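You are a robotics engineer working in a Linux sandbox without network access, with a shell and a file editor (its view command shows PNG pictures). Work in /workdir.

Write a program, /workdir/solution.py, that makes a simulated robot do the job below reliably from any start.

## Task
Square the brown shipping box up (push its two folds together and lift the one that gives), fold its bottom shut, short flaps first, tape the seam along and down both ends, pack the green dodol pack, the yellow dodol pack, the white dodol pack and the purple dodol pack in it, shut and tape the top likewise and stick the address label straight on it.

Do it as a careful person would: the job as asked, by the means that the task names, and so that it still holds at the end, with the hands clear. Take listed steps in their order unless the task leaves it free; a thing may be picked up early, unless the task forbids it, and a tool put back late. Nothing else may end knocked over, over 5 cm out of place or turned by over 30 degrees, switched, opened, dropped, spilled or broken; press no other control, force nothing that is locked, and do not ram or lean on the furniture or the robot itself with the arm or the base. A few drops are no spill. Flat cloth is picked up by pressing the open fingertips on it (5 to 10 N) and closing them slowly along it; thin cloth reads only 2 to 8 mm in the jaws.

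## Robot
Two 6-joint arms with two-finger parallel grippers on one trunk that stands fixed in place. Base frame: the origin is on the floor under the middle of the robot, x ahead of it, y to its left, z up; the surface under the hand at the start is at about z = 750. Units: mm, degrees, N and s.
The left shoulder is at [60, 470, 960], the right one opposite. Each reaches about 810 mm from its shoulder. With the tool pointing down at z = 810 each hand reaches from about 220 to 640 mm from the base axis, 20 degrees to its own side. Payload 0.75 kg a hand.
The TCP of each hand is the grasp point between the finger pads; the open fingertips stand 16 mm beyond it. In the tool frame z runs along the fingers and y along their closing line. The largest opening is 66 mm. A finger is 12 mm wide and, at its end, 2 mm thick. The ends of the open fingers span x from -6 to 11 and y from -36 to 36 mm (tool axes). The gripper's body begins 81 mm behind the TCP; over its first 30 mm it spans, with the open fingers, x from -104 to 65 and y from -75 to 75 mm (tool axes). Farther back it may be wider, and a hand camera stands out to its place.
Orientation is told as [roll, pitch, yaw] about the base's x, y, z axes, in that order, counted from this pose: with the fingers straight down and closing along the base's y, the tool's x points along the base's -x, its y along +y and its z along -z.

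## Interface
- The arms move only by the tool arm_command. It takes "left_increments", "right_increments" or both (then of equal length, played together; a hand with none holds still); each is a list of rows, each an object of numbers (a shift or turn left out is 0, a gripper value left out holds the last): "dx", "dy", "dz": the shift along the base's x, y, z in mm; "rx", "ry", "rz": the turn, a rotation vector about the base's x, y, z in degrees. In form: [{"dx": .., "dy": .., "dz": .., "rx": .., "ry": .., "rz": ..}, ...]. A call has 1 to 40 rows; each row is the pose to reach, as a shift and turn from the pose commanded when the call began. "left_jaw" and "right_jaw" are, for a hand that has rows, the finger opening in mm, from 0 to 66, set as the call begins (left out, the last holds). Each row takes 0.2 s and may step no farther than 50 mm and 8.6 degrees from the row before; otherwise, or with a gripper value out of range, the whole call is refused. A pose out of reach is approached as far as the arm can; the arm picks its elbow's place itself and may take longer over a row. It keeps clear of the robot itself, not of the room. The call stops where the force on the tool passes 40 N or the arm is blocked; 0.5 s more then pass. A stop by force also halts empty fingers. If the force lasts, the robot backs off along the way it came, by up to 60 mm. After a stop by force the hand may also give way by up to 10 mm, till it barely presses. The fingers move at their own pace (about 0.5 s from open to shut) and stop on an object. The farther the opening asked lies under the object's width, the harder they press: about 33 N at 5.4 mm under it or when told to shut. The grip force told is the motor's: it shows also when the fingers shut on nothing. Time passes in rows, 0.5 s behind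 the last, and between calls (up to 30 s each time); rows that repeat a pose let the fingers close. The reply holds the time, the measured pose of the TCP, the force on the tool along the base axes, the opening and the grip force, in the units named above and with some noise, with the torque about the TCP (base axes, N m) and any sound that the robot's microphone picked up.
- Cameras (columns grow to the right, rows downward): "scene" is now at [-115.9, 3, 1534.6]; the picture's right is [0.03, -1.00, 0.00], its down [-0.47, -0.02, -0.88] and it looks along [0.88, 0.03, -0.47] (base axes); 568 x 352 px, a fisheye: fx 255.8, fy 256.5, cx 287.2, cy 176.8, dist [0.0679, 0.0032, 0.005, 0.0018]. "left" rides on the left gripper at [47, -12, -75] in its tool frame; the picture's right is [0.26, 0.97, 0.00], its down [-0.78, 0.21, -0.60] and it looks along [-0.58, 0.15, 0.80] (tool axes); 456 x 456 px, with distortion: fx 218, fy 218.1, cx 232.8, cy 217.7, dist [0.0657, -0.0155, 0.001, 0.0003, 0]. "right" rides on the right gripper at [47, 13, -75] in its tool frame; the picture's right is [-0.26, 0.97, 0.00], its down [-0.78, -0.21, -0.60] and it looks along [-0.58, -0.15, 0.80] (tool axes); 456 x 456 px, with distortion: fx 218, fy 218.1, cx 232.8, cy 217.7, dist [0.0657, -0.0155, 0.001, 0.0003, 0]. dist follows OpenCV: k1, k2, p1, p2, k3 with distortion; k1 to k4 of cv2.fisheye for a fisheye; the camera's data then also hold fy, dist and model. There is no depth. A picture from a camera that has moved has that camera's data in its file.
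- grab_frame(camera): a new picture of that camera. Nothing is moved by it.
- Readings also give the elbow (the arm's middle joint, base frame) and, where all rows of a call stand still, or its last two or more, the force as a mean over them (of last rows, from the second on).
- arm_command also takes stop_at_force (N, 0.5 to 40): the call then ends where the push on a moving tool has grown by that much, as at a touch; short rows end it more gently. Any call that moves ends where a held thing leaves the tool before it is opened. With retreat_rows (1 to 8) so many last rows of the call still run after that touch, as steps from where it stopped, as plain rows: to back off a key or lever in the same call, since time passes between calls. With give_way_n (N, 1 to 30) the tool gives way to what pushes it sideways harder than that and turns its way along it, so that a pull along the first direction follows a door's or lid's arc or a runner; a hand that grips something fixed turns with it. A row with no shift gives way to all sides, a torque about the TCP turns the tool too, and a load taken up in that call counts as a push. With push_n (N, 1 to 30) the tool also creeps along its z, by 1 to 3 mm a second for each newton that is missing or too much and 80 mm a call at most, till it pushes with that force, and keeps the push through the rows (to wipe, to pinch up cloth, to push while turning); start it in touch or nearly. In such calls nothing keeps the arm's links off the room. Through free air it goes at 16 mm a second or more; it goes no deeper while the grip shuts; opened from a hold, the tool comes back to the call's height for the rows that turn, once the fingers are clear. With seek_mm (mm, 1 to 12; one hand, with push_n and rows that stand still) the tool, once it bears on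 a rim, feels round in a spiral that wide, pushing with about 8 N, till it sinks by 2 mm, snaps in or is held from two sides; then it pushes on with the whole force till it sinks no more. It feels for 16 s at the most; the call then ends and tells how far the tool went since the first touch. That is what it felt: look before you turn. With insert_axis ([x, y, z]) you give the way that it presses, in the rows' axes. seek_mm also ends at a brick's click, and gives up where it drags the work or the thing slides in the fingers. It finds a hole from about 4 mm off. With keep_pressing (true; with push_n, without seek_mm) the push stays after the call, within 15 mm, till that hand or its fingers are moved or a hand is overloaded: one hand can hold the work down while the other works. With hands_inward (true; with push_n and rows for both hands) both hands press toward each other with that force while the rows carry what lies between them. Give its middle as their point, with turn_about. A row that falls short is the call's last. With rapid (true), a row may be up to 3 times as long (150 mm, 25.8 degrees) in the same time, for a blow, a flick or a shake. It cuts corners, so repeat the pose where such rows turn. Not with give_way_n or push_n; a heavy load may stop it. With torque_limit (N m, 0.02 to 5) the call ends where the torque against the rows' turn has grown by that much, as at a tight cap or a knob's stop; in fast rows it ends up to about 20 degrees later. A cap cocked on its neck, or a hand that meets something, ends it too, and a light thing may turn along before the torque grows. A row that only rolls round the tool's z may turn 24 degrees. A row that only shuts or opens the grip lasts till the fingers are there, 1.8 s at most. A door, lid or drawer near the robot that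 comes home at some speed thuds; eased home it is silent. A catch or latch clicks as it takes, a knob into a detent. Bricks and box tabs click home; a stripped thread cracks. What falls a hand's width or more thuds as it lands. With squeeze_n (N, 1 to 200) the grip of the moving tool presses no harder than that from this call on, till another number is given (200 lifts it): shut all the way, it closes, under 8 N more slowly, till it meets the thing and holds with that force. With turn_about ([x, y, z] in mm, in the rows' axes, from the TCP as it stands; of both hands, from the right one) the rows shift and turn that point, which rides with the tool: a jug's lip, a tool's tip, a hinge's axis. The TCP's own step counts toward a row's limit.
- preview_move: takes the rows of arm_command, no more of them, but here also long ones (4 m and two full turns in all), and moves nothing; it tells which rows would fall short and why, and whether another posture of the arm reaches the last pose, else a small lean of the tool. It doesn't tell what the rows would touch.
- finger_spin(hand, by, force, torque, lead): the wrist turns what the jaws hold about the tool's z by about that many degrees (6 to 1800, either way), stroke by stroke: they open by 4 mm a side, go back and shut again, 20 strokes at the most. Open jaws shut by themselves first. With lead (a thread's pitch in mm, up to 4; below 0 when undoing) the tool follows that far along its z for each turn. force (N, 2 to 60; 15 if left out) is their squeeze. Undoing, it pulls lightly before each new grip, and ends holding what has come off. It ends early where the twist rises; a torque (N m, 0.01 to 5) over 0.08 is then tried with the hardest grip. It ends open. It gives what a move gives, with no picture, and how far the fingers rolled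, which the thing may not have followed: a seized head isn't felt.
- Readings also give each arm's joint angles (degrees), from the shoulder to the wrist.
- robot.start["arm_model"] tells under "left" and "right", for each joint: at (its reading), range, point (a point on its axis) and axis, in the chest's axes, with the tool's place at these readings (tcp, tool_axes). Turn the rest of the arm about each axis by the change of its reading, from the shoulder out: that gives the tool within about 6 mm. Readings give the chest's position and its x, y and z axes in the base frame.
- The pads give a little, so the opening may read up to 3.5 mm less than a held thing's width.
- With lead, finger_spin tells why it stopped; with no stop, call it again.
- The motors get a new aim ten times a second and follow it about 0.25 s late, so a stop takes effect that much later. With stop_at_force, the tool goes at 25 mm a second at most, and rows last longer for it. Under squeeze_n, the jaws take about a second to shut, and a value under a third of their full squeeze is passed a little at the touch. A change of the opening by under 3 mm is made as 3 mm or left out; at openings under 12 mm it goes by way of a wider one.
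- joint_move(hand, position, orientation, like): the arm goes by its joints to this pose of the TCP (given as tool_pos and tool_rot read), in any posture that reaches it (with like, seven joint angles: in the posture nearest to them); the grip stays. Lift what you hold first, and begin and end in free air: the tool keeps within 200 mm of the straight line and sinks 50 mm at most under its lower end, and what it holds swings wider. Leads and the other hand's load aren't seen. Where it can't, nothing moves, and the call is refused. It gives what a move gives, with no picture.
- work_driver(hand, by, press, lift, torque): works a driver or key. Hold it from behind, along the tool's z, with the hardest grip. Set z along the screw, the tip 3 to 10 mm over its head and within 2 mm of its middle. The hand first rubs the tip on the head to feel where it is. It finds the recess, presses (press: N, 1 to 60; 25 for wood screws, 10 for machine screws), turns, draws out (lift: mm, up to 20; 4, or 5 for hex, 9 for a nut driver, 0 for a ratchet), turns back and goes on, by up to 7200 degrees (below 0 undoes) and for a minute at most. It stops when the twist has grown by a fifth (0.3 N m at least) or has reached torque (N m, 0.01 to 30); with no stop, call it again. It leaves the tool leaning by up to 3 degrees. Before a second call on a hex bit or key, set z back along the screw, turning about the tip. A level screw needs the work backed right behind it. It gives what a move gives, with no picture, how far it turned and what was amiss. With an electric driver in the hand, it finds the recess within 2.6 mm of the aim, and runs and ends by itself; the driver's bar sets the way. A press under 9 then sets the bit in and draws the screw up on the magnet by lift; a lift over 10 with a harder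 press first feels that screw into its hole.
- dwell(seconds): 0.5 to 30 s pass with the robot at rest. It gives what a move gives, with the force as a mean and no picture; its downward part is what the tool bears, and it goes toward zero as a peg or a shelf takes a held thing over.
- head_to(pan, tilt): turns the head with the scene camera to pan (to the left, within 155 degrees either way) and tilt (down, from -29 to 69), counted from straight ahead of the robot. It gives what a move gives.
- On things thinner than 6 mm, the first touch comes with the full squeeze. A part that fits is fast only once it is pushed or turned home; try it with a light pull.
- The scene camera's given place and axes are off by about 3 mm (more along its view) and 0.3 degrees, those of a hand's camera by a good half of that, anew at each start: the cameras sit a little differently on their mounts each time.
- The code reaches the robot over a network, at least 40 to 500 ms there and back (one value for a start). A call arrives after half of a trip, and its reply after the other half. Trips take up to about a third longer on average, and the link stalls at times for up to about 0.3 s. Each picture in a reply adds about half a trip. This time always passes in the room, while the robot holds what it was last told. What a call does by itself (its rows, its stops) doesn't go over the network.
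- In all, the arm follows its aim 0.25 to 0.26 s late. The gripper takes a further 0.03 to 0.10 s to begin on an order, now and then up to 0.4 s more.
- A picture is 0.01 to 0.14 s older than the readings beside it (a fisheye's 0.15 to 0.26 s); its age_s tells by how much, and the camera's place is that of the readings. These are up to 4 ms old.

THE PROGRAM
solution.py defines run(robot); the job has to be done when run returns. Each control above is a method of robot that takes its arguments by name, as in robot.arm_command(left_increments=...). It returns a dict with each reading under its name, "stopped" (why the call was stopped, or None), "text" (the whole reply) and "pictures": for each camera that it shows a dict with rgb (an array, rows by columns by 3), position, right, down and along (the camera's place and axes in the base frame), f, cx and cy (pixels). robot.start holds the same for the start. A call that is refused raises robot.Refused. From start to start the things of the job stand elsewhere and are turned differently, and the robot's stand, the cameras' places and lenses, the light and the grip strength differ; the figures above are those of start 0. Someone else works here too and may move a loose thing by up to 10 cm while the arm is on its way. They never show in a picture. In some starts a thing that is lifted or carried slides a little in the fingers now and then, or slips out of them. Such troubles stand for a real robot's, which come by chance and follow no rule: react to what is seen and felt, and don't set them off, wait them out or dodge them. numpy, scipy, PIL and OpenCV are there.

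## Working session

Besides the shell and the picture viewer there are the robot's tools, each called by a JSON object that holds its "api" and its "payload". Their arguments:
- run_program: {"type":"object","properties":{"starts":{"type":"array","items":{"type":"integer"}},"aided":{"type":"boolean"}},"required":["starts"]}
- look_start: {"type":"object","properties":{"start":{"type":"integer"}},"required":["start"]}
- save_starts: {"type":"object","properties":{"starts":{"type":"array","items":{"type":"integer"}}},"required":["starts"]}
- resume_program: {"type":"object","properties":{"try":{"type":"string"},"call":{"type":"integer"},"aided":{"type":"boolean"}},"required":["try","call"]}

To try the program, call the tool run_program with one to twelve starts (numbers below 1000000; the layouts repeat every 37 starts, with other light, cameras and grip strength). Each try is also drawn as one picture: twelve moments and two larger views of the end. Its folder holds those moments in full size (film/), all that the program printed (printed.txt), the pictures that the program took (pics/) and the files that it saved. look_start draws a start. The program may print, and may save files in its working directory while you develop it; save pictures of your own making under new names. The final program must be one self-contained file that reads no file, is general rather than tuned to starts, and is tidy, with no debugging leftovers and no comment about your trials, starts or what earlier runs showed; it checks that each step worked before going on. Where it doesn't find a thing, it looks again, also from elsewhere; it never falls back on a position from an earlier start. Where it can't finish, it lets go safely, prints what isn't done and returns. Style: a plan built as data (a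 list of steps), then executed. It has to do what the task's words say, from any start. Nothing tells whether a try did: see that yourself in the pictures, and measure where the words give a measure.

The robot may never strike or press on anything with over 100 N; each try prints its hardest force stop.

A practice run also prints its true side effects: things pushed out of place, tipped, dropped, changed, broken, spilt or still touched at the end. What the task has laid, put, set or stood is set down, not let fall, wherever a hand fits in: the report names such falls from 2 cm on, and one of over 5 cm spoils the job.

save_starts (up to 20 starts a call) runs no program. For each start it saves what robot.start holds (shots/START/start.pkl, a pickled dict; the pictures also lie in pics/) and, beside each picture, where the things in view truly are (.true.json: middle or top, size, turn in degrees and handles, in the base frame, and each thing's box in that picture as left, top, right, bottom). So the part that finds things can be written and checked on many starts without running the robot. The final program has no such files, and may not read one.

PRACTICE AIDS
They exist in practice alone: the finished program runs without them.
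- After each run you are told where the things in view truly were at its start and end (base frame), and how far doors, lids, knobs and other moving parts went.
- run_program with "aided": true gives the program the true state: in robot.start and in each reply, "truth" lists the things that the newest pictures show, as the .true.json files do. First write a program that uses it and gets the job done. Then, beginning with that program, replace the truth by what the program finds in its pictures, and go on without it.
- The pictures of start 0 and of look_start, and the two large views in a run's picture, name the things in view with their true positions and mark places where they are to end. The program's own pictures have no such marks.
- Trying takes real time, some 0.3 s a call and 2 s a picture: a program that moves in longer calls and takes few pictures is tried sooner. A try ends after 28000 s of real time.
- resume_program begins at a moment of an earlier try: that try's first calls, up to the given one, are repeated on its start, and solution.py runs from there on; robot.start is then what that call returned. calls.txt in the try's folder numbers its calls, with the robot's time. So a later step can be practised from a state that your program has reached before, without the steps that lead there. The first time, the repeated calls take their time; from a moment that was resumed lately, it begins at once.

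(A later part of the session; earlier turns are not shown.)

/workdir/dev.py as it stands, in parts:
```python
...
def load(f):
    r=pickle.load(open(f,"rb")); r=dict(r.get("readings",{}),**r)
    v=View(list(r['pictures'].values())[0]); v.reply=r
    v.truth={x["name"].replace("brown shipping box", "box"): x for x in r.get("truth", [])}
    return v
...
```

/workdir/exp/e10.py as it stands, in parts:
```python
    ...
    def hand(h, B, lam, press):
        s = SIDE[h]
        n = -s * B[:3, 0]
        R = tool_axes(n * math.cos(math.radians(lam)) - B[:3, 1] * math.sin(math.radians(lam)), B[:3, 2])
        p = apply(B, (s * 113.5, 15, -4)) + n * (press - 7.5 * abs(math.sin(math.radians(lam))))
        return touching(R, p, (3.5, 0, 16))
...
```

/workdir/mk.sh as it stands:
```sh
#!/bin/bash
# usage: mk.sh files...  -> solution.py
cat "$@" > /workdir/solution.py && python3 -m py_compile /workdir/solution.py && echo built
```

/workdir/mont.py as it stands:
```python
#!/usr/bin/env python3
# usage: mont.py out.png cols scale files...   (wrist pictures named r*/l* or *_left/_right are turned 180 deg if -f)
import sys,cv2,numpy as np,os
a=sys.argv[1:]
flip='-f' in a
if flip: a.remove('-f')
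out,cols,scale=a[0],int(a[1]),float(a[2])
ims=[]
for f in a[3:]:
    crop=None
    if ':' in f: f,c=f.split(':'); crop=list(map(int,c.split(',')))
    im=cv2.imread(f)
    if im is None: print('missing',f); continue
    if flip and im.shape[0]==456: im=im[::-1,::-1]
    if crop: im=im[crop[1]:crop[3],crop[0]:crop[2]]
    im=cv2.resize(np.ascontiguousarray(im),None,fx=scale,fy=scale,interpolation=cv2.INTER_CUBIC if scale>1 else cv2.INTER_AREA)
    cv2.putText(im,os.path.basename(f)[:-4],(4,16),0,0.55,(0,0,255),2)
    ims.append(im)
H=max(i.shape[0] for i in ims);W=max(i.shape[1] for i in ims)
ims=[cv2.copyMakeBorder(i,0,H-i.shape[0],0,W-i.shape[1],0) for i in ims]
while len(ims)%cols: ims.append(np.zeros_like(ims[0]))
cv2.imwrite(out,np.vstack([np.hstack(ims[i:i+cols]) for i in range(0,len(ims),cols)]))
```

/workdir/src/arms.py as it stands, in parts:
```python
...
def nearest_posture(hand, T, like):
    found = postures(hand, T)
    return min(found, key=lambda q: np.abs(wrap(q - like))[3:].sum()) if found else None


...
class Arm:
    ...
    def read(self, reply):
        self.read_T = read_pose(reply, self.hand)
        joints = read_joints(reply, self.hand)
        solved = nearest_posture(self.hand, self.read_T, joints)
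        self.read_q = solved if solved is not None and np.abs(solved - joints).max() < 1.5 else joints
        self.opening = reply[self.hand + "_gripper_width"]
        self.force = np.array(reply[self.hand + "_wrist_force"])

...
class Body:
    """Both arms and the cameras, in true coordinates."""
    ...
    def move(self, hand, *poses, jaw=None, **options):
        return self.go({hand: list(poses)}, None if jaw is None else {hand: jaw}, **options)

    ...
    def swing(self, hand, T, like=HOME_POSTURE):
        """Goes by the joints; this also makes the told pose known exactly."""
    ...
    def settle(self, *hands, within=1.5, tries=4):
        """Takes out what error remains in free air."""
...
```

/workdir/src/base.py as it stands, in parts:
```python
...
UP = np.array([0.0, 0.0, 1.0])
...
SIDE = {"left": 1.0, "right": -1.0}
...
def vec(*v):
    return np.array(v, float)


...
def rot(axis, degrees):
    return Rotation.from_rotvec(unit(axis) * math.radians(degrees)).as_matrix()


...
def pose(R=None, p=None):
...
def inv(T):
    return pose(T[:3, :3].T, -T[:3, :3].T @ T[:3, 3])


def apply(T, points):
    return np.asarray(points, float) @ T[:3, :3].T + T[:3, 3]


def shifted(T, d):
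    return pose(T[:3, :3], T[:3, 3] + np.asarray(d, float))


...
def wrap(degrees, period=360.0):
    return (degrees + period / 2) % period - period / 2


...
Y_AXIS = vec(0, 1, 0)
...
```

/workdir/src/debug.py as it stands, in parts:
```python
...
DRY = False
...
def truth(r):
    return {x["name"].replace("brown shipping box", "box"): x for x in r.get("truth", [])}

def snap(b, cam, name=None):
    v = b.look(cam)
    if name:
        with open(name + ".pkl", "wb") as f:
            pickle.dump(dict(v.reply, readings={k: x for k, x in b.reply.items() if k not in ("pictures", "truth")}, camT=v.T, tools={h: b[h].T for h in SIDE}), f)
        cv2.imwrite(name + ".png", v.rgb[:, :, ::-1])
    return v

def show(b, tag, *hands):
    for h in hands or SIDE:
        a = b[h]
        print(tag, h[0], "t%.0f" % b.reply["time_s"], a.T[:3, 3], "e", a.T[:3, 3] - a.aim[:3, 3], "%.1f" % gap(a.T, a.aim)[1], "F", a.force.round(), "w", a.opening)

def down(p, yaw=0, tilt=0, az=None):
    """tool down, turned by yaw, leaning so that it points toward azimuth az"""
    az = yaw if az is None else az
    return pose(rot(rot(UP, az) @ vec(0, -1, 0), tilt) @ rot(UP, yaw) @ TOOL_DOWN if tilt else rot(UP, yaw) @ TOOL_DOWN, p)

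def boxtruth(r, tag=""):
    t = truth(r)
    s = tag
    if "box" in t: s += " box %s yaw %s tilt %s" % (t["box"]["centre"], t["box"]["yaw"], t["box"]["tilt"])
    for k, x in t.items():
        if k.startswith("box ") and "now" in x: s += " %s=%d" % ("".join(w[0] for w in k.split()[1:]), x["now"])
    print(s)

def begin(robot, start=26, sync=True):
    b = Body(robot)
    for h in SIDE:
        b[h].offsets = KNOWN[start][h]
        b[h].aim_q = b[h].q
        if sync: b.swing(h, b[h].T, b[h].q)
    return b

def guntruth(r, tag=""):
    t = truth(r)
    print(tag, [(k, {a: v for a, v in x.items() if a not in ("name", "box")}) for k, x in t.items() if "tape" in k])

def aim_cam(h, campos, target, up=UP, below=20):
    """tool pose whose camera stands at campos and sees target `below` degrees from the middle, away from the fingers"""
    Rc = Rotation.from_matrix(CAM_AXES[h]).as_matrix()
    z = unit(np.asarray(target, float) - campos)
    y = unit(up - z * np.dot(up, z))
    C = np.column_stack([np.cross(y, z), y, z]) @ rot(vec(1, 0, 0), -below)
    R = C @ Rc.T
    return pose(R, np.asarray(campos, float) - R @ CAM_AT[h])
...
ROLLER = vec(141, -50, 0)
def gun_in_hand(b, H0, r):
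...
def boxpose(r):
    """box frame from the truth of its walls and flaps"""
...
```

```bash
cd /workdir; tail -1 runs/026_start26/calls.txt
cat > exp/e19.py <<'E'

def run(robot):
    b = begin(robot, sync=False)
    b["right"].load = (0.4, vec(-60, 0, 30))
    b.swing("right", b["right"].T, b["right"].q)
    L = b["left"]
    r = snap(b, "scene", "s0").reply; B = boxpose(r); boxtruth(r); show(b, "held")
    names = set(truth(r))
    H = gun_in_hand(b, inv(down((-44, -18, -4), 0, 30)), r)
    c = B[:3, 3]; yaw = wrap(math.degrees(math.atan2(B[1, 0], B[0, 0])), 180)
    S = pose(rot(UP, yaw), (c[0], c[1], 930.5))
    def at(x, z, tilt=5, y=0):
        R = rot(Y_AXIS, -tilt) @ np.column_stack([(0, 0, -1), (1, 0, 0), (0, -1, 0)])
        return S @ pose(R, vec(x, y, z) - R @ ROLLER) @ inv(H)
    b.move("right", shifted(b["right"].aim, (0, 0, 140)), at(140, -20, 5, -170), at(142, -45, 5, -100), at(140, -48), turn=5); b.settle("right")
    r = snap(b, "scene", "s2").reply
    if not DRY and "red tape gun" in truth(r): H = gun_in_hand(b, H, r)
    b.move("right", at(138, -48)); b.settle("right")
    def step(tag, *poses, **kw):
        b.move("right", *poses, step=6, turn=3, hold=1, **kw)
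        print(tag, "roller", apply(inv(S) @ b["right"].T @ H, ROLLER), "F", b["right"].force, [l for l in b.reply["text"].split("\n") if "ound" in l or "hear" in l])
        v = snap(b, "scene", tag); snap(b, "right", tag + "r"); snap(b, "left", tag + "l")
        boxtruth(v.reply); print("   ", [n for n in truth(v.reply) if n not in names])
    step("touch", at(119, -48))
    step("up", at(119, -8))
    step("edge", at(118, 2), at(111, 8), at(100, 7))
    step("top", at(45, 3, 10))
E
./mk.sh src/base.py src/cam.py src/boxmodel.py src/arms.py src/debug.py exp/e19.py; python3 dry.py runs/026_start26/s1.pkl 2>&1 | tail -3
```

```text
174 596.2 s grab_frame
built
top roller [45.4  3.1 31.7] F [ -0.5   0.8 -10.8] []
    []
dry ok, t 615.8
```

{"api": "resume_program", "payload": {"try": "026_start26", "call": 174, "aided": true}}

```text
start 26: the program ran to its end; ended at 631 s after 27 calls; force stops 0; side effects: order back bottom is still touched; order gun is still touched; order front bottom is still touched; picture: runs/027_start26/film.png
truly, at the start (base frame, mm): brown shipping box middle [440.0, -97.0, 752.0], turned -90.0 degrees; green dodol pack middle [346.0, 207.0, 768.0], turned -170.0 degrees; brown shipping box inside top [398.0, -97.0, 833.0], turned -90.0 degrees; yellow dodol pack middle [330.0, 98.0, 768.0], turned 0.0 degrees; white dodol pack middle [467.0, 196.0, 768.0], turned -100.0 degrees; purple dodol pack middle [448.0, 98.0, 768.0], turned 6.0 degrees; address label middle [563.0, 158.0, 825.0], turned -90.0 degrees; brown shipping box left bottom flap middle [355.0, -67.0, 758.0], turned to 0.0 degrees (shut 90.0, open 0.0); brown shipping box front bottom flap middle [351.0, -97.0, 752.0], turned to 0.0 degrees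 (shut 90.0, open 0.0); brown shipping box left wall middle [440.0, -67.0, 758.0], turned to 2.0 degrees (shut 90.0, open 0.0); brown shipping box back bottom flap middle [351.0, -257.0, 761.0], turned to 0.0 degrees (shut 90.0, open 0.0); brown shipping box back wall middle [440.0, -257.0, 761.0], turned to 178.0 degrees (shut 90.0, open 0.0); brown shipping box left top flap middle [525.0, -67.0, 758.0], turned to 0.0 degrees (shut 90.0, open 0.0); brown shipping box front top flap middle [529.0, -97.0, 752.0], turned to 0.0 degrees (shut 90.0, open 0.0); brown shipping box back top flap middle [529.0, -257.0, 761.0], turned to 0.0 degrees (shut 90.0, open 0.0); label feeder middle [601.0, 158.0, 787.0], turned -90.0 degrees
truly, at the end (base frame, mm): green dodol pack middle [346.0, 207.0, 768.0], turned -170.0 degrees; brown shipping box inside top [380.0, -52.0, 921.0], turned -179.0 degrees; yellow dodol pack middle [330.0, 98.0, 768.0], turned 0.0 degrees; white dodol pack middle [467.0, 196.0, 768.0], turned -100.0 degrees; purple dodol pack middle [449.0, 111.0, 768.0], turned 2.0 degrees; address label middle [563.0, 158.0, 825.0], turned -90.0 degrees; brown shipping box back bottom flap middle [384.0, -93.0, 927.0], turned to 90.5 degrees (shut 90.0, open 0.0); brown shipping box right bottom flap middle [310.0, -52.0, 920.0], turned to 94.3 degrees (shut 90.0, open 0.0); brown shipping box front bottom flap middle [379.0, -10.0, 934.0], turned to 80.0 degrees (shut 90.0, open 0.0); red tape gun middle [488.0, -69.0, 1090.0], turned -2.0 degrees; brown shipping box back wall middle [385.0, -134.0, 879.0], turned to 88.6 degrees (shut 90.0, open 0.0); brown shipping box left bottom flap middle [453.0, -52.0, 919.0], turned to 96.0 degrees (shut 90.0, open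 0.0); brown shipping box right wall middle [270.0, -54.0, 879.0], turned to 91.4 degrees (shut 90.0, open 0.0); brown shipping box left wall middle [494.0, -50.0, 879.0], turned to 91.4 degrees (shut 90.0, open 0.0); brown shipping box right top flap middle [270.0, -54.0, 794.0], turned to -0.0 degrees (shut 90.0, open 0.0); label feeder middle [601.0, 158.0, 787.0], turned -90.0 degrees
truly, parts that move: brown shipping box left bottom flap turns from 90 (shut) to 0 (open) degrees: 0 at the start, 0 to 96 on the way, 96 at the end; brown shipping box front bottom flap turns from 90 (shut) to 0 (open) degrees: 0 at the start, 0 to 82.7 on the way, 80 at the end; brown shipping box left wall turns from 90 (shut) to 0 (open) degrees: 2 at the start, 2 to 91.4 on the way, 91.4 at the end; brown shipping box back bottom flap turns from 90 (shut) to 0 (open) degrees: 0 at the start, 0 to 90.5 on the way, 90.5 at the end; brown shipping box back wall turns from 90 (shut) to 0 (open) degrees: 178 at the start, 88.6 to 178 on the way, 88.6 at the end; brown shipping box left top flap turns from 90 (shut) to 0 (open) degrees: 0 at the start, 0 to 0 on the way, 0 at the end; brown shipping box front top flap turns from 90 (shut) to 0 (open) degrees: 0 at the start, 0 to 0 on the way, 0 at the end; brown shipping box back top flap turns from 90 (shut) to 0 (open) degrees: 0 at the start, 0 to 0 on the way, 0 at the end
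box at [401.6 -60.8 879. ] x [1.0, -0.05, -0.0] z [-0.0, -0.0, -1.0] n 8 err 2.0
 box [407.0, 21.0, 879.0] yaw 178.0 tilt 90 bbf=90 rbf=94 fbf=82 bw=91 rw=88 lbf=96 rtf=0
held l t598 [369.8 -73.9 944.4] e [0. 0. 0.] 0.0 F [ 1. -2. 11.] w 66.0
held r t598 [ 419.8 -521.5  834.7] e [1.  0.1 0.8] 0.4 F [ 3. -2. -5.] w 21.7
in hand [ 5.7 -2.3 -2.3 -0.4  0.2  0.4] 0.3
in hand [-0.5 -4.4  1.  -1.5  0.2 -0.1] 0.3
touch roller [124.5  -1.6 -48.5] F [24.1 11.7  0.5] []
 box [407.0, 21.0, 879.0] yaw 178.0 tilt 90 bbf=90 rbf=94 fbf=82 bw=91 rw=88 lbf=96 rtf=0
    ['label feeder']
up roller [124.3  -0.9  -3.6] F [-20.4 -11.8 -13.9] []
 bbf=90 rbf=94 fbf=82 bw=91 rw=88 lbf=96 lw=88 rtf=0 ltf=0
    ['box left wall', 'box left top flap']
edge roller [115.   -8.4   5.7] F [25.9 13.1  4.2] []
 bbf=90 rbf=94 fbf=82 bw=91 rw=88 lbf=96 lw=88 rtf=0 ltf=0
    ['box left wall', 'box left top flap']
top roller [64.  -5.8  6.9] F [19.8  9.4  1.7] []
 bbf=90 rbf=94 fbf=80 bw=88 lbf=96 rw=91 lw=91 rtf=0 ltf=0
    ['box left wall', 'box left top flap']
```

```bash
cd /workdir; R=runs/027_start26; tail -17 $R/calls.txt | tr '\n' ';'; python3 mont.py v/a.png 4 0.85 -f $R/touchr.png $R/upr.png $R/edger.png $R/topr.png $R/touchl.png $R/upl.png $R/edgel.png $R/topl.png; python3 mont.py v/b.png 4 2 $R/touch.png:180,20,380,230 $R/up.png:180,20,380,230 $R/edge.png:180,20,380,230 $R/top.png:180,20,380,230; python3 -c "
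import cv2,numpy as np
a=cv2.imread('v/a.png');b=cv2.imread('v/b.png');b=cv2.resize(b,(a.shape[1],int(b.shape[0]*a.shape[1]/b.shape[1])));cv2.imwrite('v/a.png',np.vstack([a,b]))"
```

```text
185 614.1 s arm_command;186 616.0 s arm_command;187 616.3 s grab_frame;188 616.9 s grab_frame;189 617.4 s grab_frame;190 620.1 s arm_command;191 620.4 s grab_frame;192 621.0 s grab_frame;193 621.5 s grab_frame;194 623.9 s arm_command;195 624.3 s grab_frame;196 624.8 s grab_frame;197 625.4 s grab_frame;198 629.1 s arm_command;199 629.4 s grab_frame;200 629.9 s grab_frame;201 630.4 s grab_frame;
```

View /workdir/v/a.png

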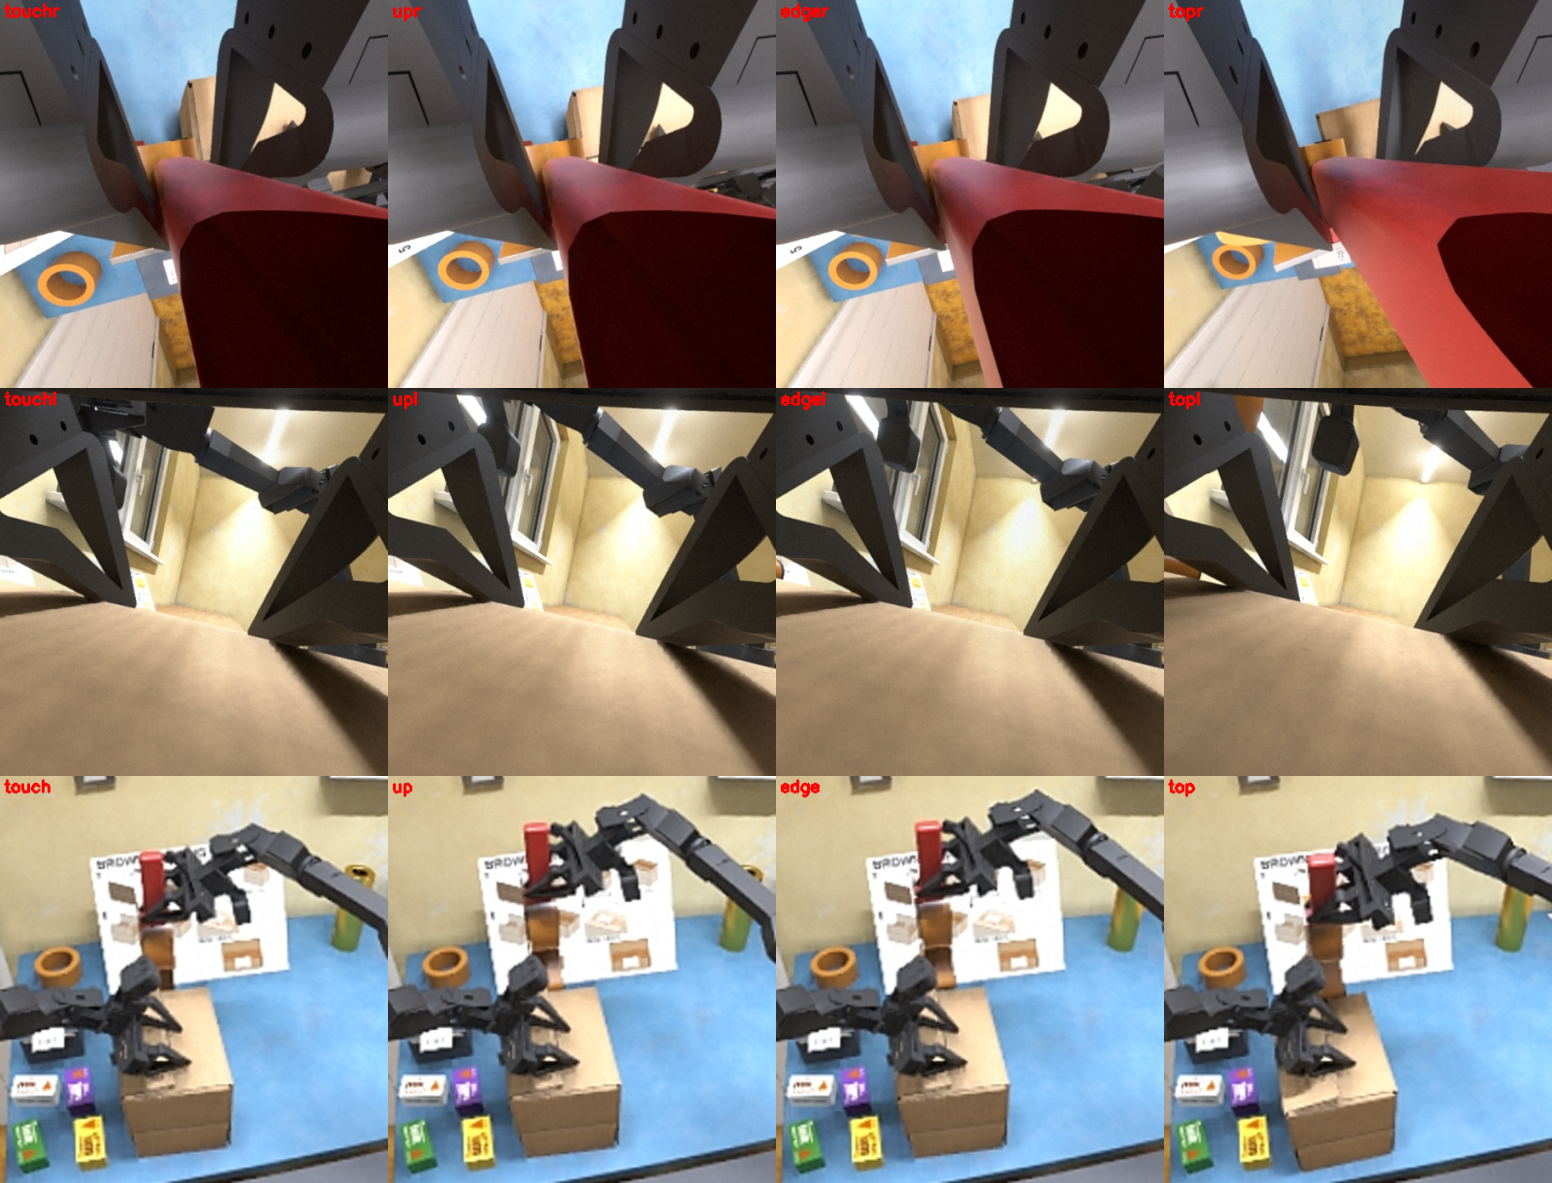

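```bash
cd /workdir; cat > exp/e20.py <<'E'

def run(robot):
    b = begin(robot, sync=False)
    b["right"].load = (0.4, vec(-60, 0, 30))
    L = b["left"]
    b.swing("left", shifted(L.T, (0, 25, 25)), L.q)
    b.move("left", shifted(L.aim, (0, 80, 60)))
    r = snap(b, "scene", "s0").reply; boxtruth(r); guntruth(r)
    b.swing("left", aim_cam("left", vec(520, 110, 960), vec(490, -55, 920), below=5)); snap(b, "left", "l0")
    b.swing("left", aim_cam("left", vec(600, 90, 940), vec(495, -55, 915), below=5)); snap(b, "left", "l1")
    R = b["right"]
    b.swing("right", shifted(R.T, (0, 0, 12)), R.q)
    b.move("right", shifted(R.aim, (0, 0, 30)), step=5); snap(b, "left", "l2"); print(b.reply["text"])
    b.move("right", shifted(R.aim, (-30, 0, 30)), step=5); snap(b, "left", "l3")
    r = snap(b, "scene", "s1").reply; boxtruth(r); guntruth(r); print(list(truth(r)))
E
./mk.sh src/base.py src/cam.py src/boxmodel.py src/arms.py src/debug.py exp/e20.py; python3 - <<'E'
s=open('/workdir/dry.py').read()
E
python3 dry.py runs/027_start26/top.pkl 2>&1 | tail -1
```

```text
built
<run_path>.Failed: the left hand cannot reach [548.  18. 929.]
```

{"api": "resume_program", "payload": {"try": "027_start26", "call": 201, "aided": true}}

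```text
start 26: the program crashed; ended at 636 s after 5 calls; force stops 0; side effects: order front bottom is still touched; order gun is still touched; picture: runs/028_start26/film.png
truly, at the start (base frame, mm): brown shipping box middle [440.0, -97.0, 752.0], turned -90.0 degrees; green dodol pack middle [346.0, 207.0, 768.0], turned -170.0 degrees; brown shipping box inside top [398.0, -97.0, 833.0], turned -90.0 degrees; yellow dodol pack middle [330.0, 98.0, 768.0], turned 0.0 degrees; white dodol pack middle [467.0, 196.0, 768.0], turned -100.0 degrees; purple dodol pack middle [448.0, 98.0, 768.0], turned 6.0 degrees; address label middle [563.0, 158.0, 825.0], turned -90.0 degrees; brown shipping box left bottom flap middle [355.0, -67.0, 758.0], turned to 0.0 degrees (shut 90.0, open 0.0); brown shipping box front bottom flap middle [351.0, -97.0, 752.0], turned to 0.0 degrees (shut 90.0, open 0.0); brown shipping box left wall middle [440.0, -67.0, 758.0], turned to 2.0 degrees (shut 90.0, open 0.0); brown shipping box back bottom flap middle [351.0, -257.0, 761.0], turned to 0.0 degrees (shut 90.0, open 0.0); brown shipping box back wall middle [440.0, -257.0, 761.0], turned to 178.0 degrees (shut 90.0, open 0.0); brown shipping box left top flap middle [525.0, -67.0, 758.0], turned to 0.0 degrees (shut 90.0, open 0.0); brown shipping box front top flap middle [529.0, -97.0, 752.0], turned to 0.0 degrees (shut 90.0, open 0.0); brown shipping box back top flap middle [529.0, -257.0, 761.0], turned to 0.0 degrees (shut 90.0, open 0.0); label feeder middle [601.0, 158.0, 787.0], turned -90.0 degrees
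truly, at the end (base frame, mm): brown shipping box middle [370.0, 87.0, 890.0], turned 172.0 degrees; green dodol pack middle [346.0, 207.0, 768.0], turned -170.0 degrees; brown shipping box inside top [363.0, 5.0, 932.0], turned 172.0 degrees; yellow dodol pack middle [332.0, 114.0, 768.0], turned -8.0 degrees; white dodol pack middle [467.0, 196.0, 768.0], turned -100.0 degrees; purple dodol pack middle [449.0, 111.0, 768.0], turned 2.0 degrees; address label middle [563.0, 158.0, 825.0], turned -90.0 degrees; red tape gun middle [476.0, -61.0, 1086.0], turned 16.0 degrees; brown shipping box left bottom flap middle [430.0, -3.0, 922.0], turned to 96.0 degrees (shut 90.0, open 0.0); brown shipping box left wall middle [465.0, -9.0, 877.0], turned to 87.6 degrees (shut 90.0, open 0.0); brown shipping box front bottom flap middle [369.0, 46.0, 939.0], turned to 87.8 degrees (shut 90.0, open 0.0); brown shipping box back bottom flap middle [353.0, -44.0, 964.0], turned to 50.4 degrees (shut 90.0, open 0.0); brown shipping box left top flap middle [455.0, -8.0, 793.0], turned to 0.0 degrees (shut 90.0, open 0.0); brown shipping box back wall middle [340.0, -74.0, 890.0], turned to 92.4 degrees (shut 90.0, open 0.0); brown shipping box right bottom flap middle [289.0, 14.0, 939.0], turned to 94.3 degrees (shut 90.0, open 0.0); label feeder middle [601.0, 158.0, 787.0], turned -90.0 degrees
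truly, parts that move: brown shipping box left bottom flap turns from 90 (shut) to 0 (open) degrees: 0 at the start, 0 to 96 on the way, 96 at the end; brown shipping box front bottom flap turns from 90 (shut) to 0 (open) degrees: 0 at the start, 0 to 87.8 on the way, 87.8 at the end; brown shipping box left wall turns from 90 (shut) to 0 (open) degrees: 2 at the start, 2 to 87.6 on the way, 87.6 at the end; brown shipping box back bottom flap turns from 90 (shut) to 0 (open) degrees: 0 at the start, 0 to 90.5 on the way, 50.4 at the end; brown shipping box back wall turns from 90 (shut) to 0 (open) degrees: 178 at the start, 92.4 to 178 on the way, 92.4 at the end; brown shipping box left top flap turns from 90 (shut) to 0 (open) degrees: 0 at the start, 0 to 0 on the way, 0 at the end; brown shipping box front top flap turns from 90 (shut) to 0 (open) degrees: 0 at the start, 0 to 0 on the way, 0 at the end; brown shipping box back top flap turns from 90 (shut) to 0 (open) degrees: 0 at the start, 0 to 0 on the way, 0 at the end
 fbf=48 bbf=53 lbf=96 rbf=94 rw=87 ltf=0 rtf=0
 [('red tape gun', {'centre': [476.0, -61.0, 1085.0], 'size': [307.0, 125.0, 58.0], 'yaw': 17.0, 'tilt': 95, 'foot_top_z': [919.0, 1251.0], 'handles': [[436.0, -67.0, 1171.0]]})]
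Traceback (most recent call last):
  File "solution.py", line 574, in run
    b.swing("left", aim_cam("left", vec(600, 90, 940), vec(495, -55, 915), below=5)); snap(b, "left", "l1")
    ~~~~~~~^^^^^^^^^^^^^^^^^^^^^^^^^^^^^^^^^^^^^^^^^^^^^^^^^^^^^^^^^^^^^^^^^^^^^^^^^
  File "solution.py", line 420, in swing
    raise Failed(f"the {hand} hand cannot reach {T[:3, 3].round()}")
<run_path>.Failed: the left hand cannot reach [548.  18. 929.]
```

```bash
cd /workdir; R=runs/028_start26; python3 mont.py v/a.png 2 1.6 -f $R/l0.png $R/s0.png:130,20,415,305
```

```text
(no output)
```

View /workdir/v/a.png

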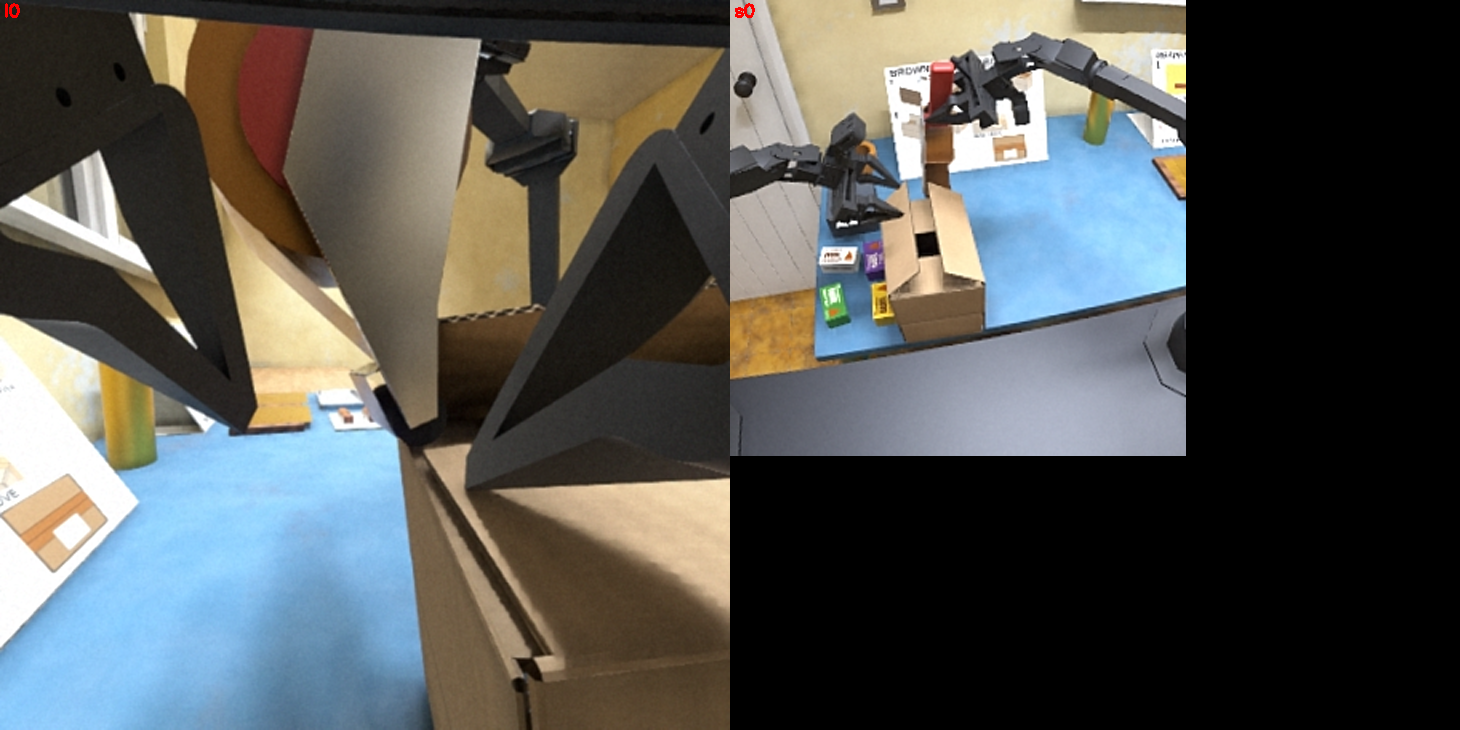

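```bash
cd /workdir
cat > exp/e21.py <<'E'

def run(robot):
    b = begin(robot, sync=False)
    b["right"].load = (0.4, vec(-60, 0, 30))
    b.swing("right", b["right"].T, b["right"].q)
    r = snap(b, "scene", "s0").reply; B = boxpose(r); boxtruth(r); show(b, "held")
    names = set(truth(r))
    H = gun_in_hand(b, inv(down((-44, -18, -4), 0, 30)), r)
    c = B[:3, 3]; yaw = wrap(math.degrees(math.atan2(B[1, 0], B[0, 0])), 180)
    S = pose(rot(UP, yaw), (c[0], c[1], 930.5))
    def at(x, z, tilt=10, y=0):
        R = rot(Y_AXIS, -tilt) @ np.column_stack([(0, 0, -1), (1, 0, 0), (0, -1, 0)])
        return S @ pose(R, vec(x, y, z) - R @ ROLLER) @ inv(H)
    b.move("right", shifted(b["right"].aim, (0, 0, 140)), at(110, 0, 10, -190), at(100, 50, 10, -120), at(98, 45), turn=5); b.settle("right")
    r = snap(b, "scene", "s2").reply
    if not DRY and "red tape gun" in truth(r): H = gun_in_hand(b, H, r)
    b.move("right", at(98, 35)); b.settle("right")
    def step(tag, *poses, **kw):
        b.move("right", *poses, step=5, turn=3, hold=3, **kw)
        print(tag, "roller", apply(inv(S) @ b["right"].T @ H, ROLLER), "F", b["right"].force, [l for l in b.reply["text"].split("\n") if "ound" in l or "hear" in l])
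        v = snap(b, "scene", tag)
        boxtruth(v.reply); print("   ", [n for n in truth(v.reply) if n not in names])
        if not DRY and "red tape gun" in truth(v.reply): gun_in_hand(b, H, v.reply)
    for k, (z, tilt) in enumerate(((2, 10), (-10, 10))):
        step("touch%d" % k, at(98, z, tilt))
        step("roll%d" % k, at(42, z, tilt))
        step("lift%d" % k, at(42, 45, tilt), at(42, 50, tilt, -60))
        b.move("right", at(98, 50, tilt), at(98, 35, tilt), step=10)
E
./mk.sh src/base.py src/cam.py src/boxmodel.py src/arms.py src/debug.py exp/e21.py; python3 dry.py runs/026_start26/s1.pkl 2>&1 | tail -1
```

```text
built
dry ok, t 637.4000000000001
```

{"api": "resume_program", "payload": {"try": "026_start26", "call": 174, "aided": true}}

```text
start 26: the program ran to its end; ended at 650 s after 24 calls; force stops 0; side effects: order back bottom is still touched; order gun is still touched; picture: runs/029_start26/film.png
truly, at the start (base frame, mm): brown shipping box middle [440.0, -97.0, 752.0], turned -90.0 degrees; green dodol pack middle [346.0, 207.0, 768.0], turned -170.0 degrees; brown shipping box inside top [398.0, -97.0, 833.0], turned -90.0 degrees; yellow dodol pack middle [330.0, 98.0, 768.0], turned 0.0 degrees; white dodol pack middle [467.0, 196.0, 768.0], turned -100.0 degrees; purple dodol pack middle [448.0, 98.0, 768.0], turned 6.0 degrees; address label middle [563.0, 158.0, 825.0], turned -90.0 degrees; brown shipping box left bottom flap middle [355.0, -67.0, 758.0], turned to 0.0 degrees (shut 90.0, open 0.0); brown shipping box front bottom flap middle [351.0, -97.0, 752.0], turned to 0.0 degrees (shut 90.0, open 0.0); brown shipping box left wall middle [440.0, -67.0, 758.0], turned to 2.0 degrees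 (shut 90.0, open 0.0); brown shipping box back bottom flap middle [351.0, -257.0, 761.0], turned to 0.0 degrees (shut 90.0, open 0.0); brown shipping box back wall middle [440.0, -257.0, 761.0], turned to 178.0 degrees (shut 90.0, open 0.0); brown shipping box left top flap middle [525.0, -67.0, 758.0], turned to 0.0 degrees (shut 90.0, open 0.0); brown shipping box front top flap middle [529.0, -97.0, 752.0], turned to 0.0 degrees (shut 90.0, open 0.0); brown shipping box back top flap middle [529.0, -257.0, 761.0], turned to 0.0 degrees (shut 90.0, open 0.0); label feeder middle [601.0, 158.0, 787.0], turned -90.0 degrees
truly, at the end (base frame, mm): green dodol pack middle [346.0, 207.0, 768.0], turned -170.0 degrees; brown shipping box inside top [404.0, -63.0, 921.0], turned 178.0 degrees; yellow dodol pack middle [330.0, 98.0, 768.0], turned 0.0 degrees; white dodol pack middle [467.0, 196.0, 768.0], turned -100.0 degrees; purple dodol pack middle [449.0, 111.0, 768.0], turned 2.0 degrees; address label middle [563.0, 158.0, 825.0], turned -90.0 degrees; brown shipping box back bottom flap middle [398.0, -104.0, 927.0], turned to 90.4 degrees (shut 90.0, open 0.0); brown shipping box right bottom flap middle [330.0, -62.0, 920.0], turned to 94.3 degrees (shut 90.0, open 0.0); brown shipping box front bottom flap middle [406.0, -22.0, 927.0], turned to 90.2 degrees (shut 90.0, open 0.0); red tape gun middle [524.0, -70.0, 1114.0], turned -12.0 degrees; brown shipping box back wall middle [396.0, -145.0, 879.0], turned to 91.9 degrees (shut 90.0, open 0.0); brown shipping box right wall middle [290.0, -59.0, 879.0], turned to 88.1 degrees (shut 90.0, open 0.0); brown shipping box left bottom flap middle [473.0, -64.0, 919.0], turned to 96.0 degrees (shut 90.0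, open 0.0); brown shipping box left wall middle [513.0, -67.0, 879.0], turned to 88.1 degrees (shut 90.0, open 0.0); brown shipping box right top flap middle [290.0, -59.0, 794.0], turned to -0.0 degrees (shut 90.0, open 0.0); label feeder middle [601.0, 158.0, 787.0], turned -90.0 degrees
truly, parts that move: brown shipping box left bottom flap turns from 90 (shut) to 0 (open) degrees: 0 at the start, 0 to 96 on the way, 96 at the end; brown shipping box front bottom flap turns from 90 (shut) to 0 (open) degrees: 0 at the start, 0 to 90.3 on the way, 90.2 at the end; brown shipping box left wall turns from 90 (shut) to 0 (open) degrees: 2 at the start, 2 to 88.1 on the way, 88.1 at the end; brown shipping box back bottom flap turns from 90 (shut) to 0 (open) degrees: 0 at the start, 0 to 90.5 on the way, 90.4 at the end; brown shipping box back wall turns from 90 (shut) to 0 (open) degrees: 178 at the start, 91.9 to 178 on the way, 91.9 at the end; brown shipping box left top flap turns from 90 (shut) to 0 (open) degrees: 0 at the start, 0 to 0 on the way, 0 at the end; brown shipping box front top flap turns from 90 (shut) to 0 (open) degrees: 0 at the start, 0 to 0 on the way, 0 at the end; brown shipping box back top flap turns from 90 (shut) to 0 (open) degrees: 0 at the start, 0 to 0 on the way, 0 at the end
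box at [401.6 -61.6 879. ] x [1.0, -0.05, 0.0] z [0.0, -0.0, -1.0] n 5 err 1.3
 bbf=90 rbf=94 fbf=82 rw=88 rtf=0
held l t598 [369.8 -73.9 944.4] e [0. 0. 0.] 0.0 F [ 1. -2. 11.] w 66.0
held r t598 [ 418.8 -521.7  834.2] e [ 0.  -0.1  0.3] 0.3 F [ 1. -2. -4.] w 21.7
in hand [ 5.8 -2.5 -2.  -0.8 -0.1  0.6] 0.2
in hand [-0.6 -3.9  1.1 -0.8  0.2 -0.9] 0.4
touch0 roller [99.6  2.1 10. ] F [15.9  9.5  5.7] []
 bbf=90 rbf=94 fbf=89 rw=88 rtf=0
    ['label feeder', 'light switch rocker', 'shipping box leaflet']
in hand [-0.4  0.7  0.1 -0.7  0.4  1. ] 0.4
roll0 roller [44.6  2.7  9.2] F [13.1  8.4  4. ] ['heard: rip']
 bbf=90 rbf=94 fbf=90 rw=88 rtf=0
    ['label feeder']
in hand [ 0.3  1.6  0.6 -0.6  0.2  0.6] 0.2
lift0 roller [ 43.  -60.7  48.3] F [12.8  8.6  0.8] []
 bbf=90 rbf=94 fbf=83 rw=88 rtf=0
    ['label feeder']
in hand [-0.   1.5  0.7 -0.6 -0.2  0.4] 0.3
touch1 roller [99.6  5.   9.4] F [13.7  8.1  8.4] ['heard: snap, rip']
 bbf=90 rbf=94 fbf=90 rw=88 rtf=0
    ['label feeder', 'light switch rocker', 'shipping box leaflet']
in hand [-1.3  0.8 -0.1 -0.4 -0.2  0.8] 0.3
roll1 roller [48.3  3.9  8.9] F [12.2  7.1  7.4] ['heard: rip, rip']
 bbf=90 rbf=94 fbf=90 rw=88 rtf=0
    ['label feeder']
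in hand [-1.3  1.3  0.1 -0.4  0.3  0.3] 0.3
lift1 roller [ 42.5 -60.8  47.5] F [12.8  9.   1.1] []
 bbf=90 rbf=94 fbf=90 rw=88 rtf=0
    ['label feeder']
in hand [-1.1  1.5  1.1 -0.1  0.   0.9] 0.3
```

```bash
cd /workdir; R=runs/029_start26; tail -24 $R/calls.txt | tr '\n' ';'; python3 mont.py v/a.png 3 4 $R/touch0.png:220,70,340,190 $R/roll0.png:220,70,340,190 $R/lift0.png:220,70,340,190 $R/touch1.png:220,70,340,190 $R/roll1.png:220,70,340,190 $R/lift1.png:220,70,340,190
```

```text
175 597.5 s joint_move;176 597.8 s grab_frame;177 606.0 s arm_command;178 607.3 s arm_command;179 607.6 s grab_frame;180 609.0 s arm_command;181 610.0 s arm_command;182 611.1 s arm_command;183 612.1 s arm_command;184 613.3 s arm_command;185 616.2 s arm_command;186 616.6 s grab_frame;187 620.7 s arm_command;188 621.0 s grab_frame;189 627.1 s arm_command;190 627.4 s grab_frame;191 630.7 s arm_command;192 634.2 s arm_command;193 634.5 s grab_frame;194 638.7 s arm_command;195 639.1 s grab_frame;196 645.6 s arm_command;197 645.9 s grab_frame;198 649.4 s arm_command;
```

View /workdir/v/a.png

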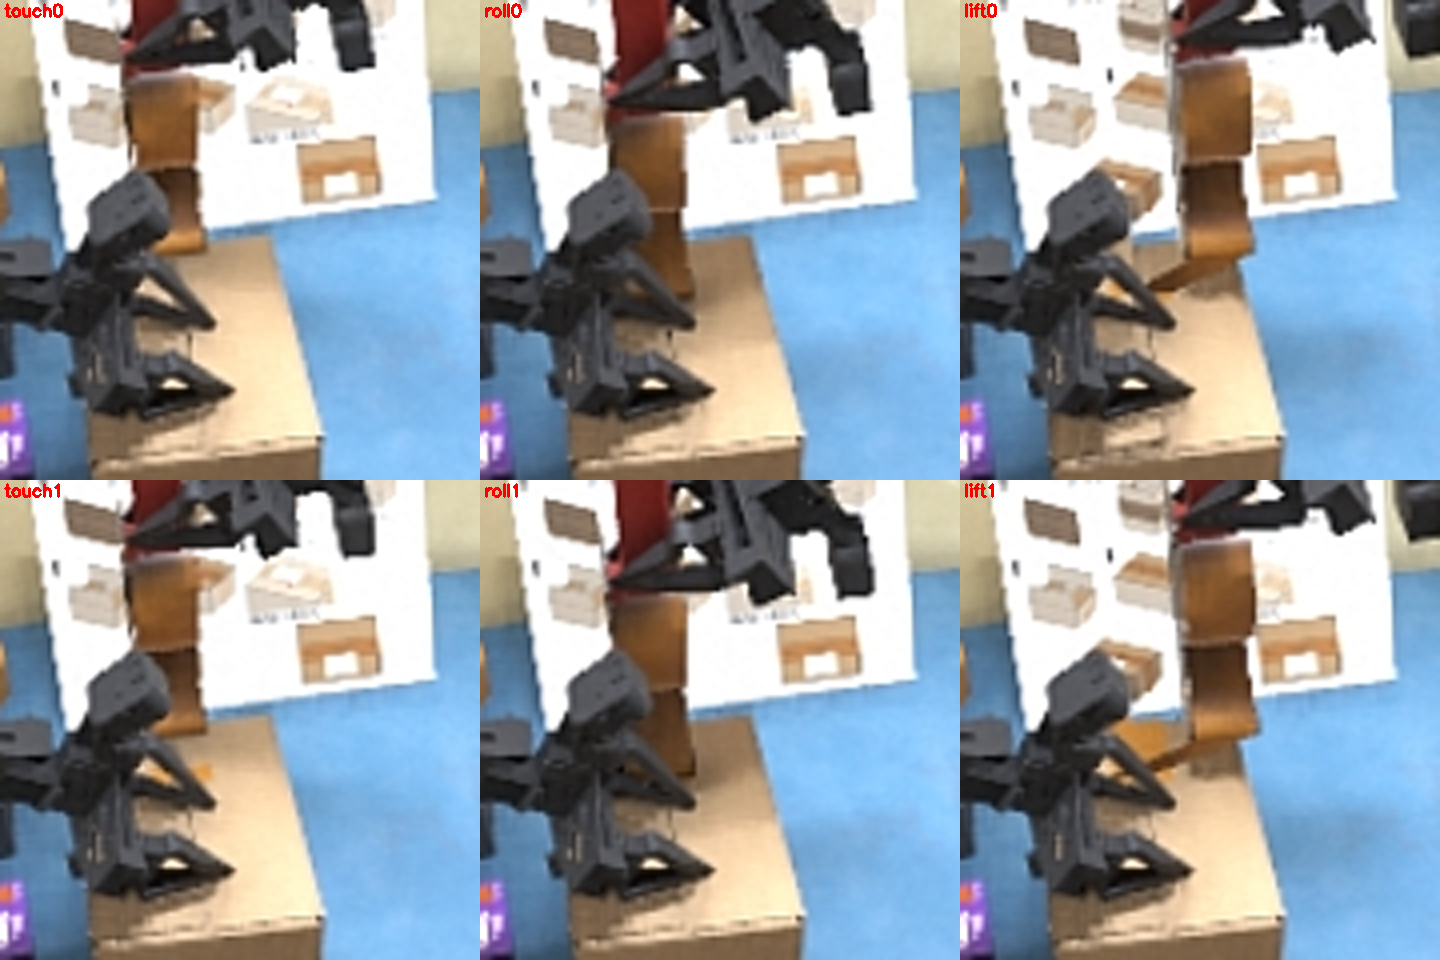

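```bash
cd /workdir; cat >> src/debug.py <<'E'

LOG = []
_call = Body.call
def _logged(self, name, **a):
    out = _call(self, name, **a)
    r = self.reply
    for h in SIDE:
        arm = self[h]
        tq = nearest_posture(h, arm.told, arm.read_q)
        if tq is not None and not out: LOG.append((h, name, r["time_s"], tq, arm.read_q, r[h + "_wrist_force"], r[h + "_torque"], arm.lean, arm.load[0]))
    if not DRY:
        with open("log.pkl", "wb") as f: pickle.dump(LOG, f)
    return out
Body.call = _logged
def heard(b): return [l for l in b.reply["text"].split("\n") if "heard" in l]
E
cat > exp/e22.py <<'E'

def run(robot):
    b = begin(robot, sync=False)
    b["right"].load = (0.4, vec(-60, 0, 30))
    r = snap(b, "scene", "s0").reply; B = boxpose(r); boxtruth(r); show(b, "held")
    H = gun_in_hand(b, inv(down((-44, -18, -4), 0, 36)), r)
    b.swing("right", shifted(b["right"].T, (0, 0, -15)), b["right"].q)
    L = b["left"]; T0 = L.T
    b.swing("left", shifted(T0, (0, 0, 6)), L.q)
    b.move("left", shifted(T0, (0, 0, 12)), shifted(T0, (3, 62, 12)), shifted(T0, (3, 62, -20)), step=10); show(b, "left")
    r = snap(b, "scene", "s1").reply; B = boxpose(r); boxtruth(r)
    c = B[:3, 3]; yaw = wrap(math.degrees(math.atan2(B[1, 0], B[0, 0])), 180)
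    S = pose(rot(UP, yaw), (c[0], c[1], 930.5))
    def at(x, z, tilt=10, y=0):
        R = rot(Y_AXIS, -tilt) @ np.column_stack([(0, 0, -1), (1, 0, 0), (0, -1, 0)])
        return S @ pose(R, vec(x, y, z) - R @ ROLLER) @ inv(H)
    def step(tag, *poses, **kw):
        b.move("right", *poses, step=6, turn=3, hold=2, **kw)
        print(tag, "roller", apply(inv(S) @ b["right"].T @ H, ROLLER), "F", b["right"].force, heard(b))
        v = snap(b, "scene", tag); boxtruth(v.reply)
        if not DRY and "red tape gun" in truth(v.reply): gun_in_hand(b, H, v.reply)
    step("top", at(40, -8, 10), at(-40, -8, 35), at(-100, -6, 55))
    step("edge", at(-110, 2, 58), at(-117, 0, 60), at(-118, -10, 62))
    step("wall", at(-114, -22, 62), at(-114, -62, 62))
    step("t45", at(-118, -62, 45))
    step("t30", at(-124, -62, 30))
    step("t18", at(-130, -62, 18))
    step("away", at(-165, -50, 18), at(-165, 20, 18, -60))
E
./mk.sh src/base.py src/cam.py src/boxmodel.py src/arms.py src/debug.py exp/e22.py; python3 dry.py runs/029_start26/roll1.pkl 2>&1 | tail -1
```

```text
built
<run_path>.Failed: the right hand cannot follow a path to [ 167.  -43. 1059.]
```

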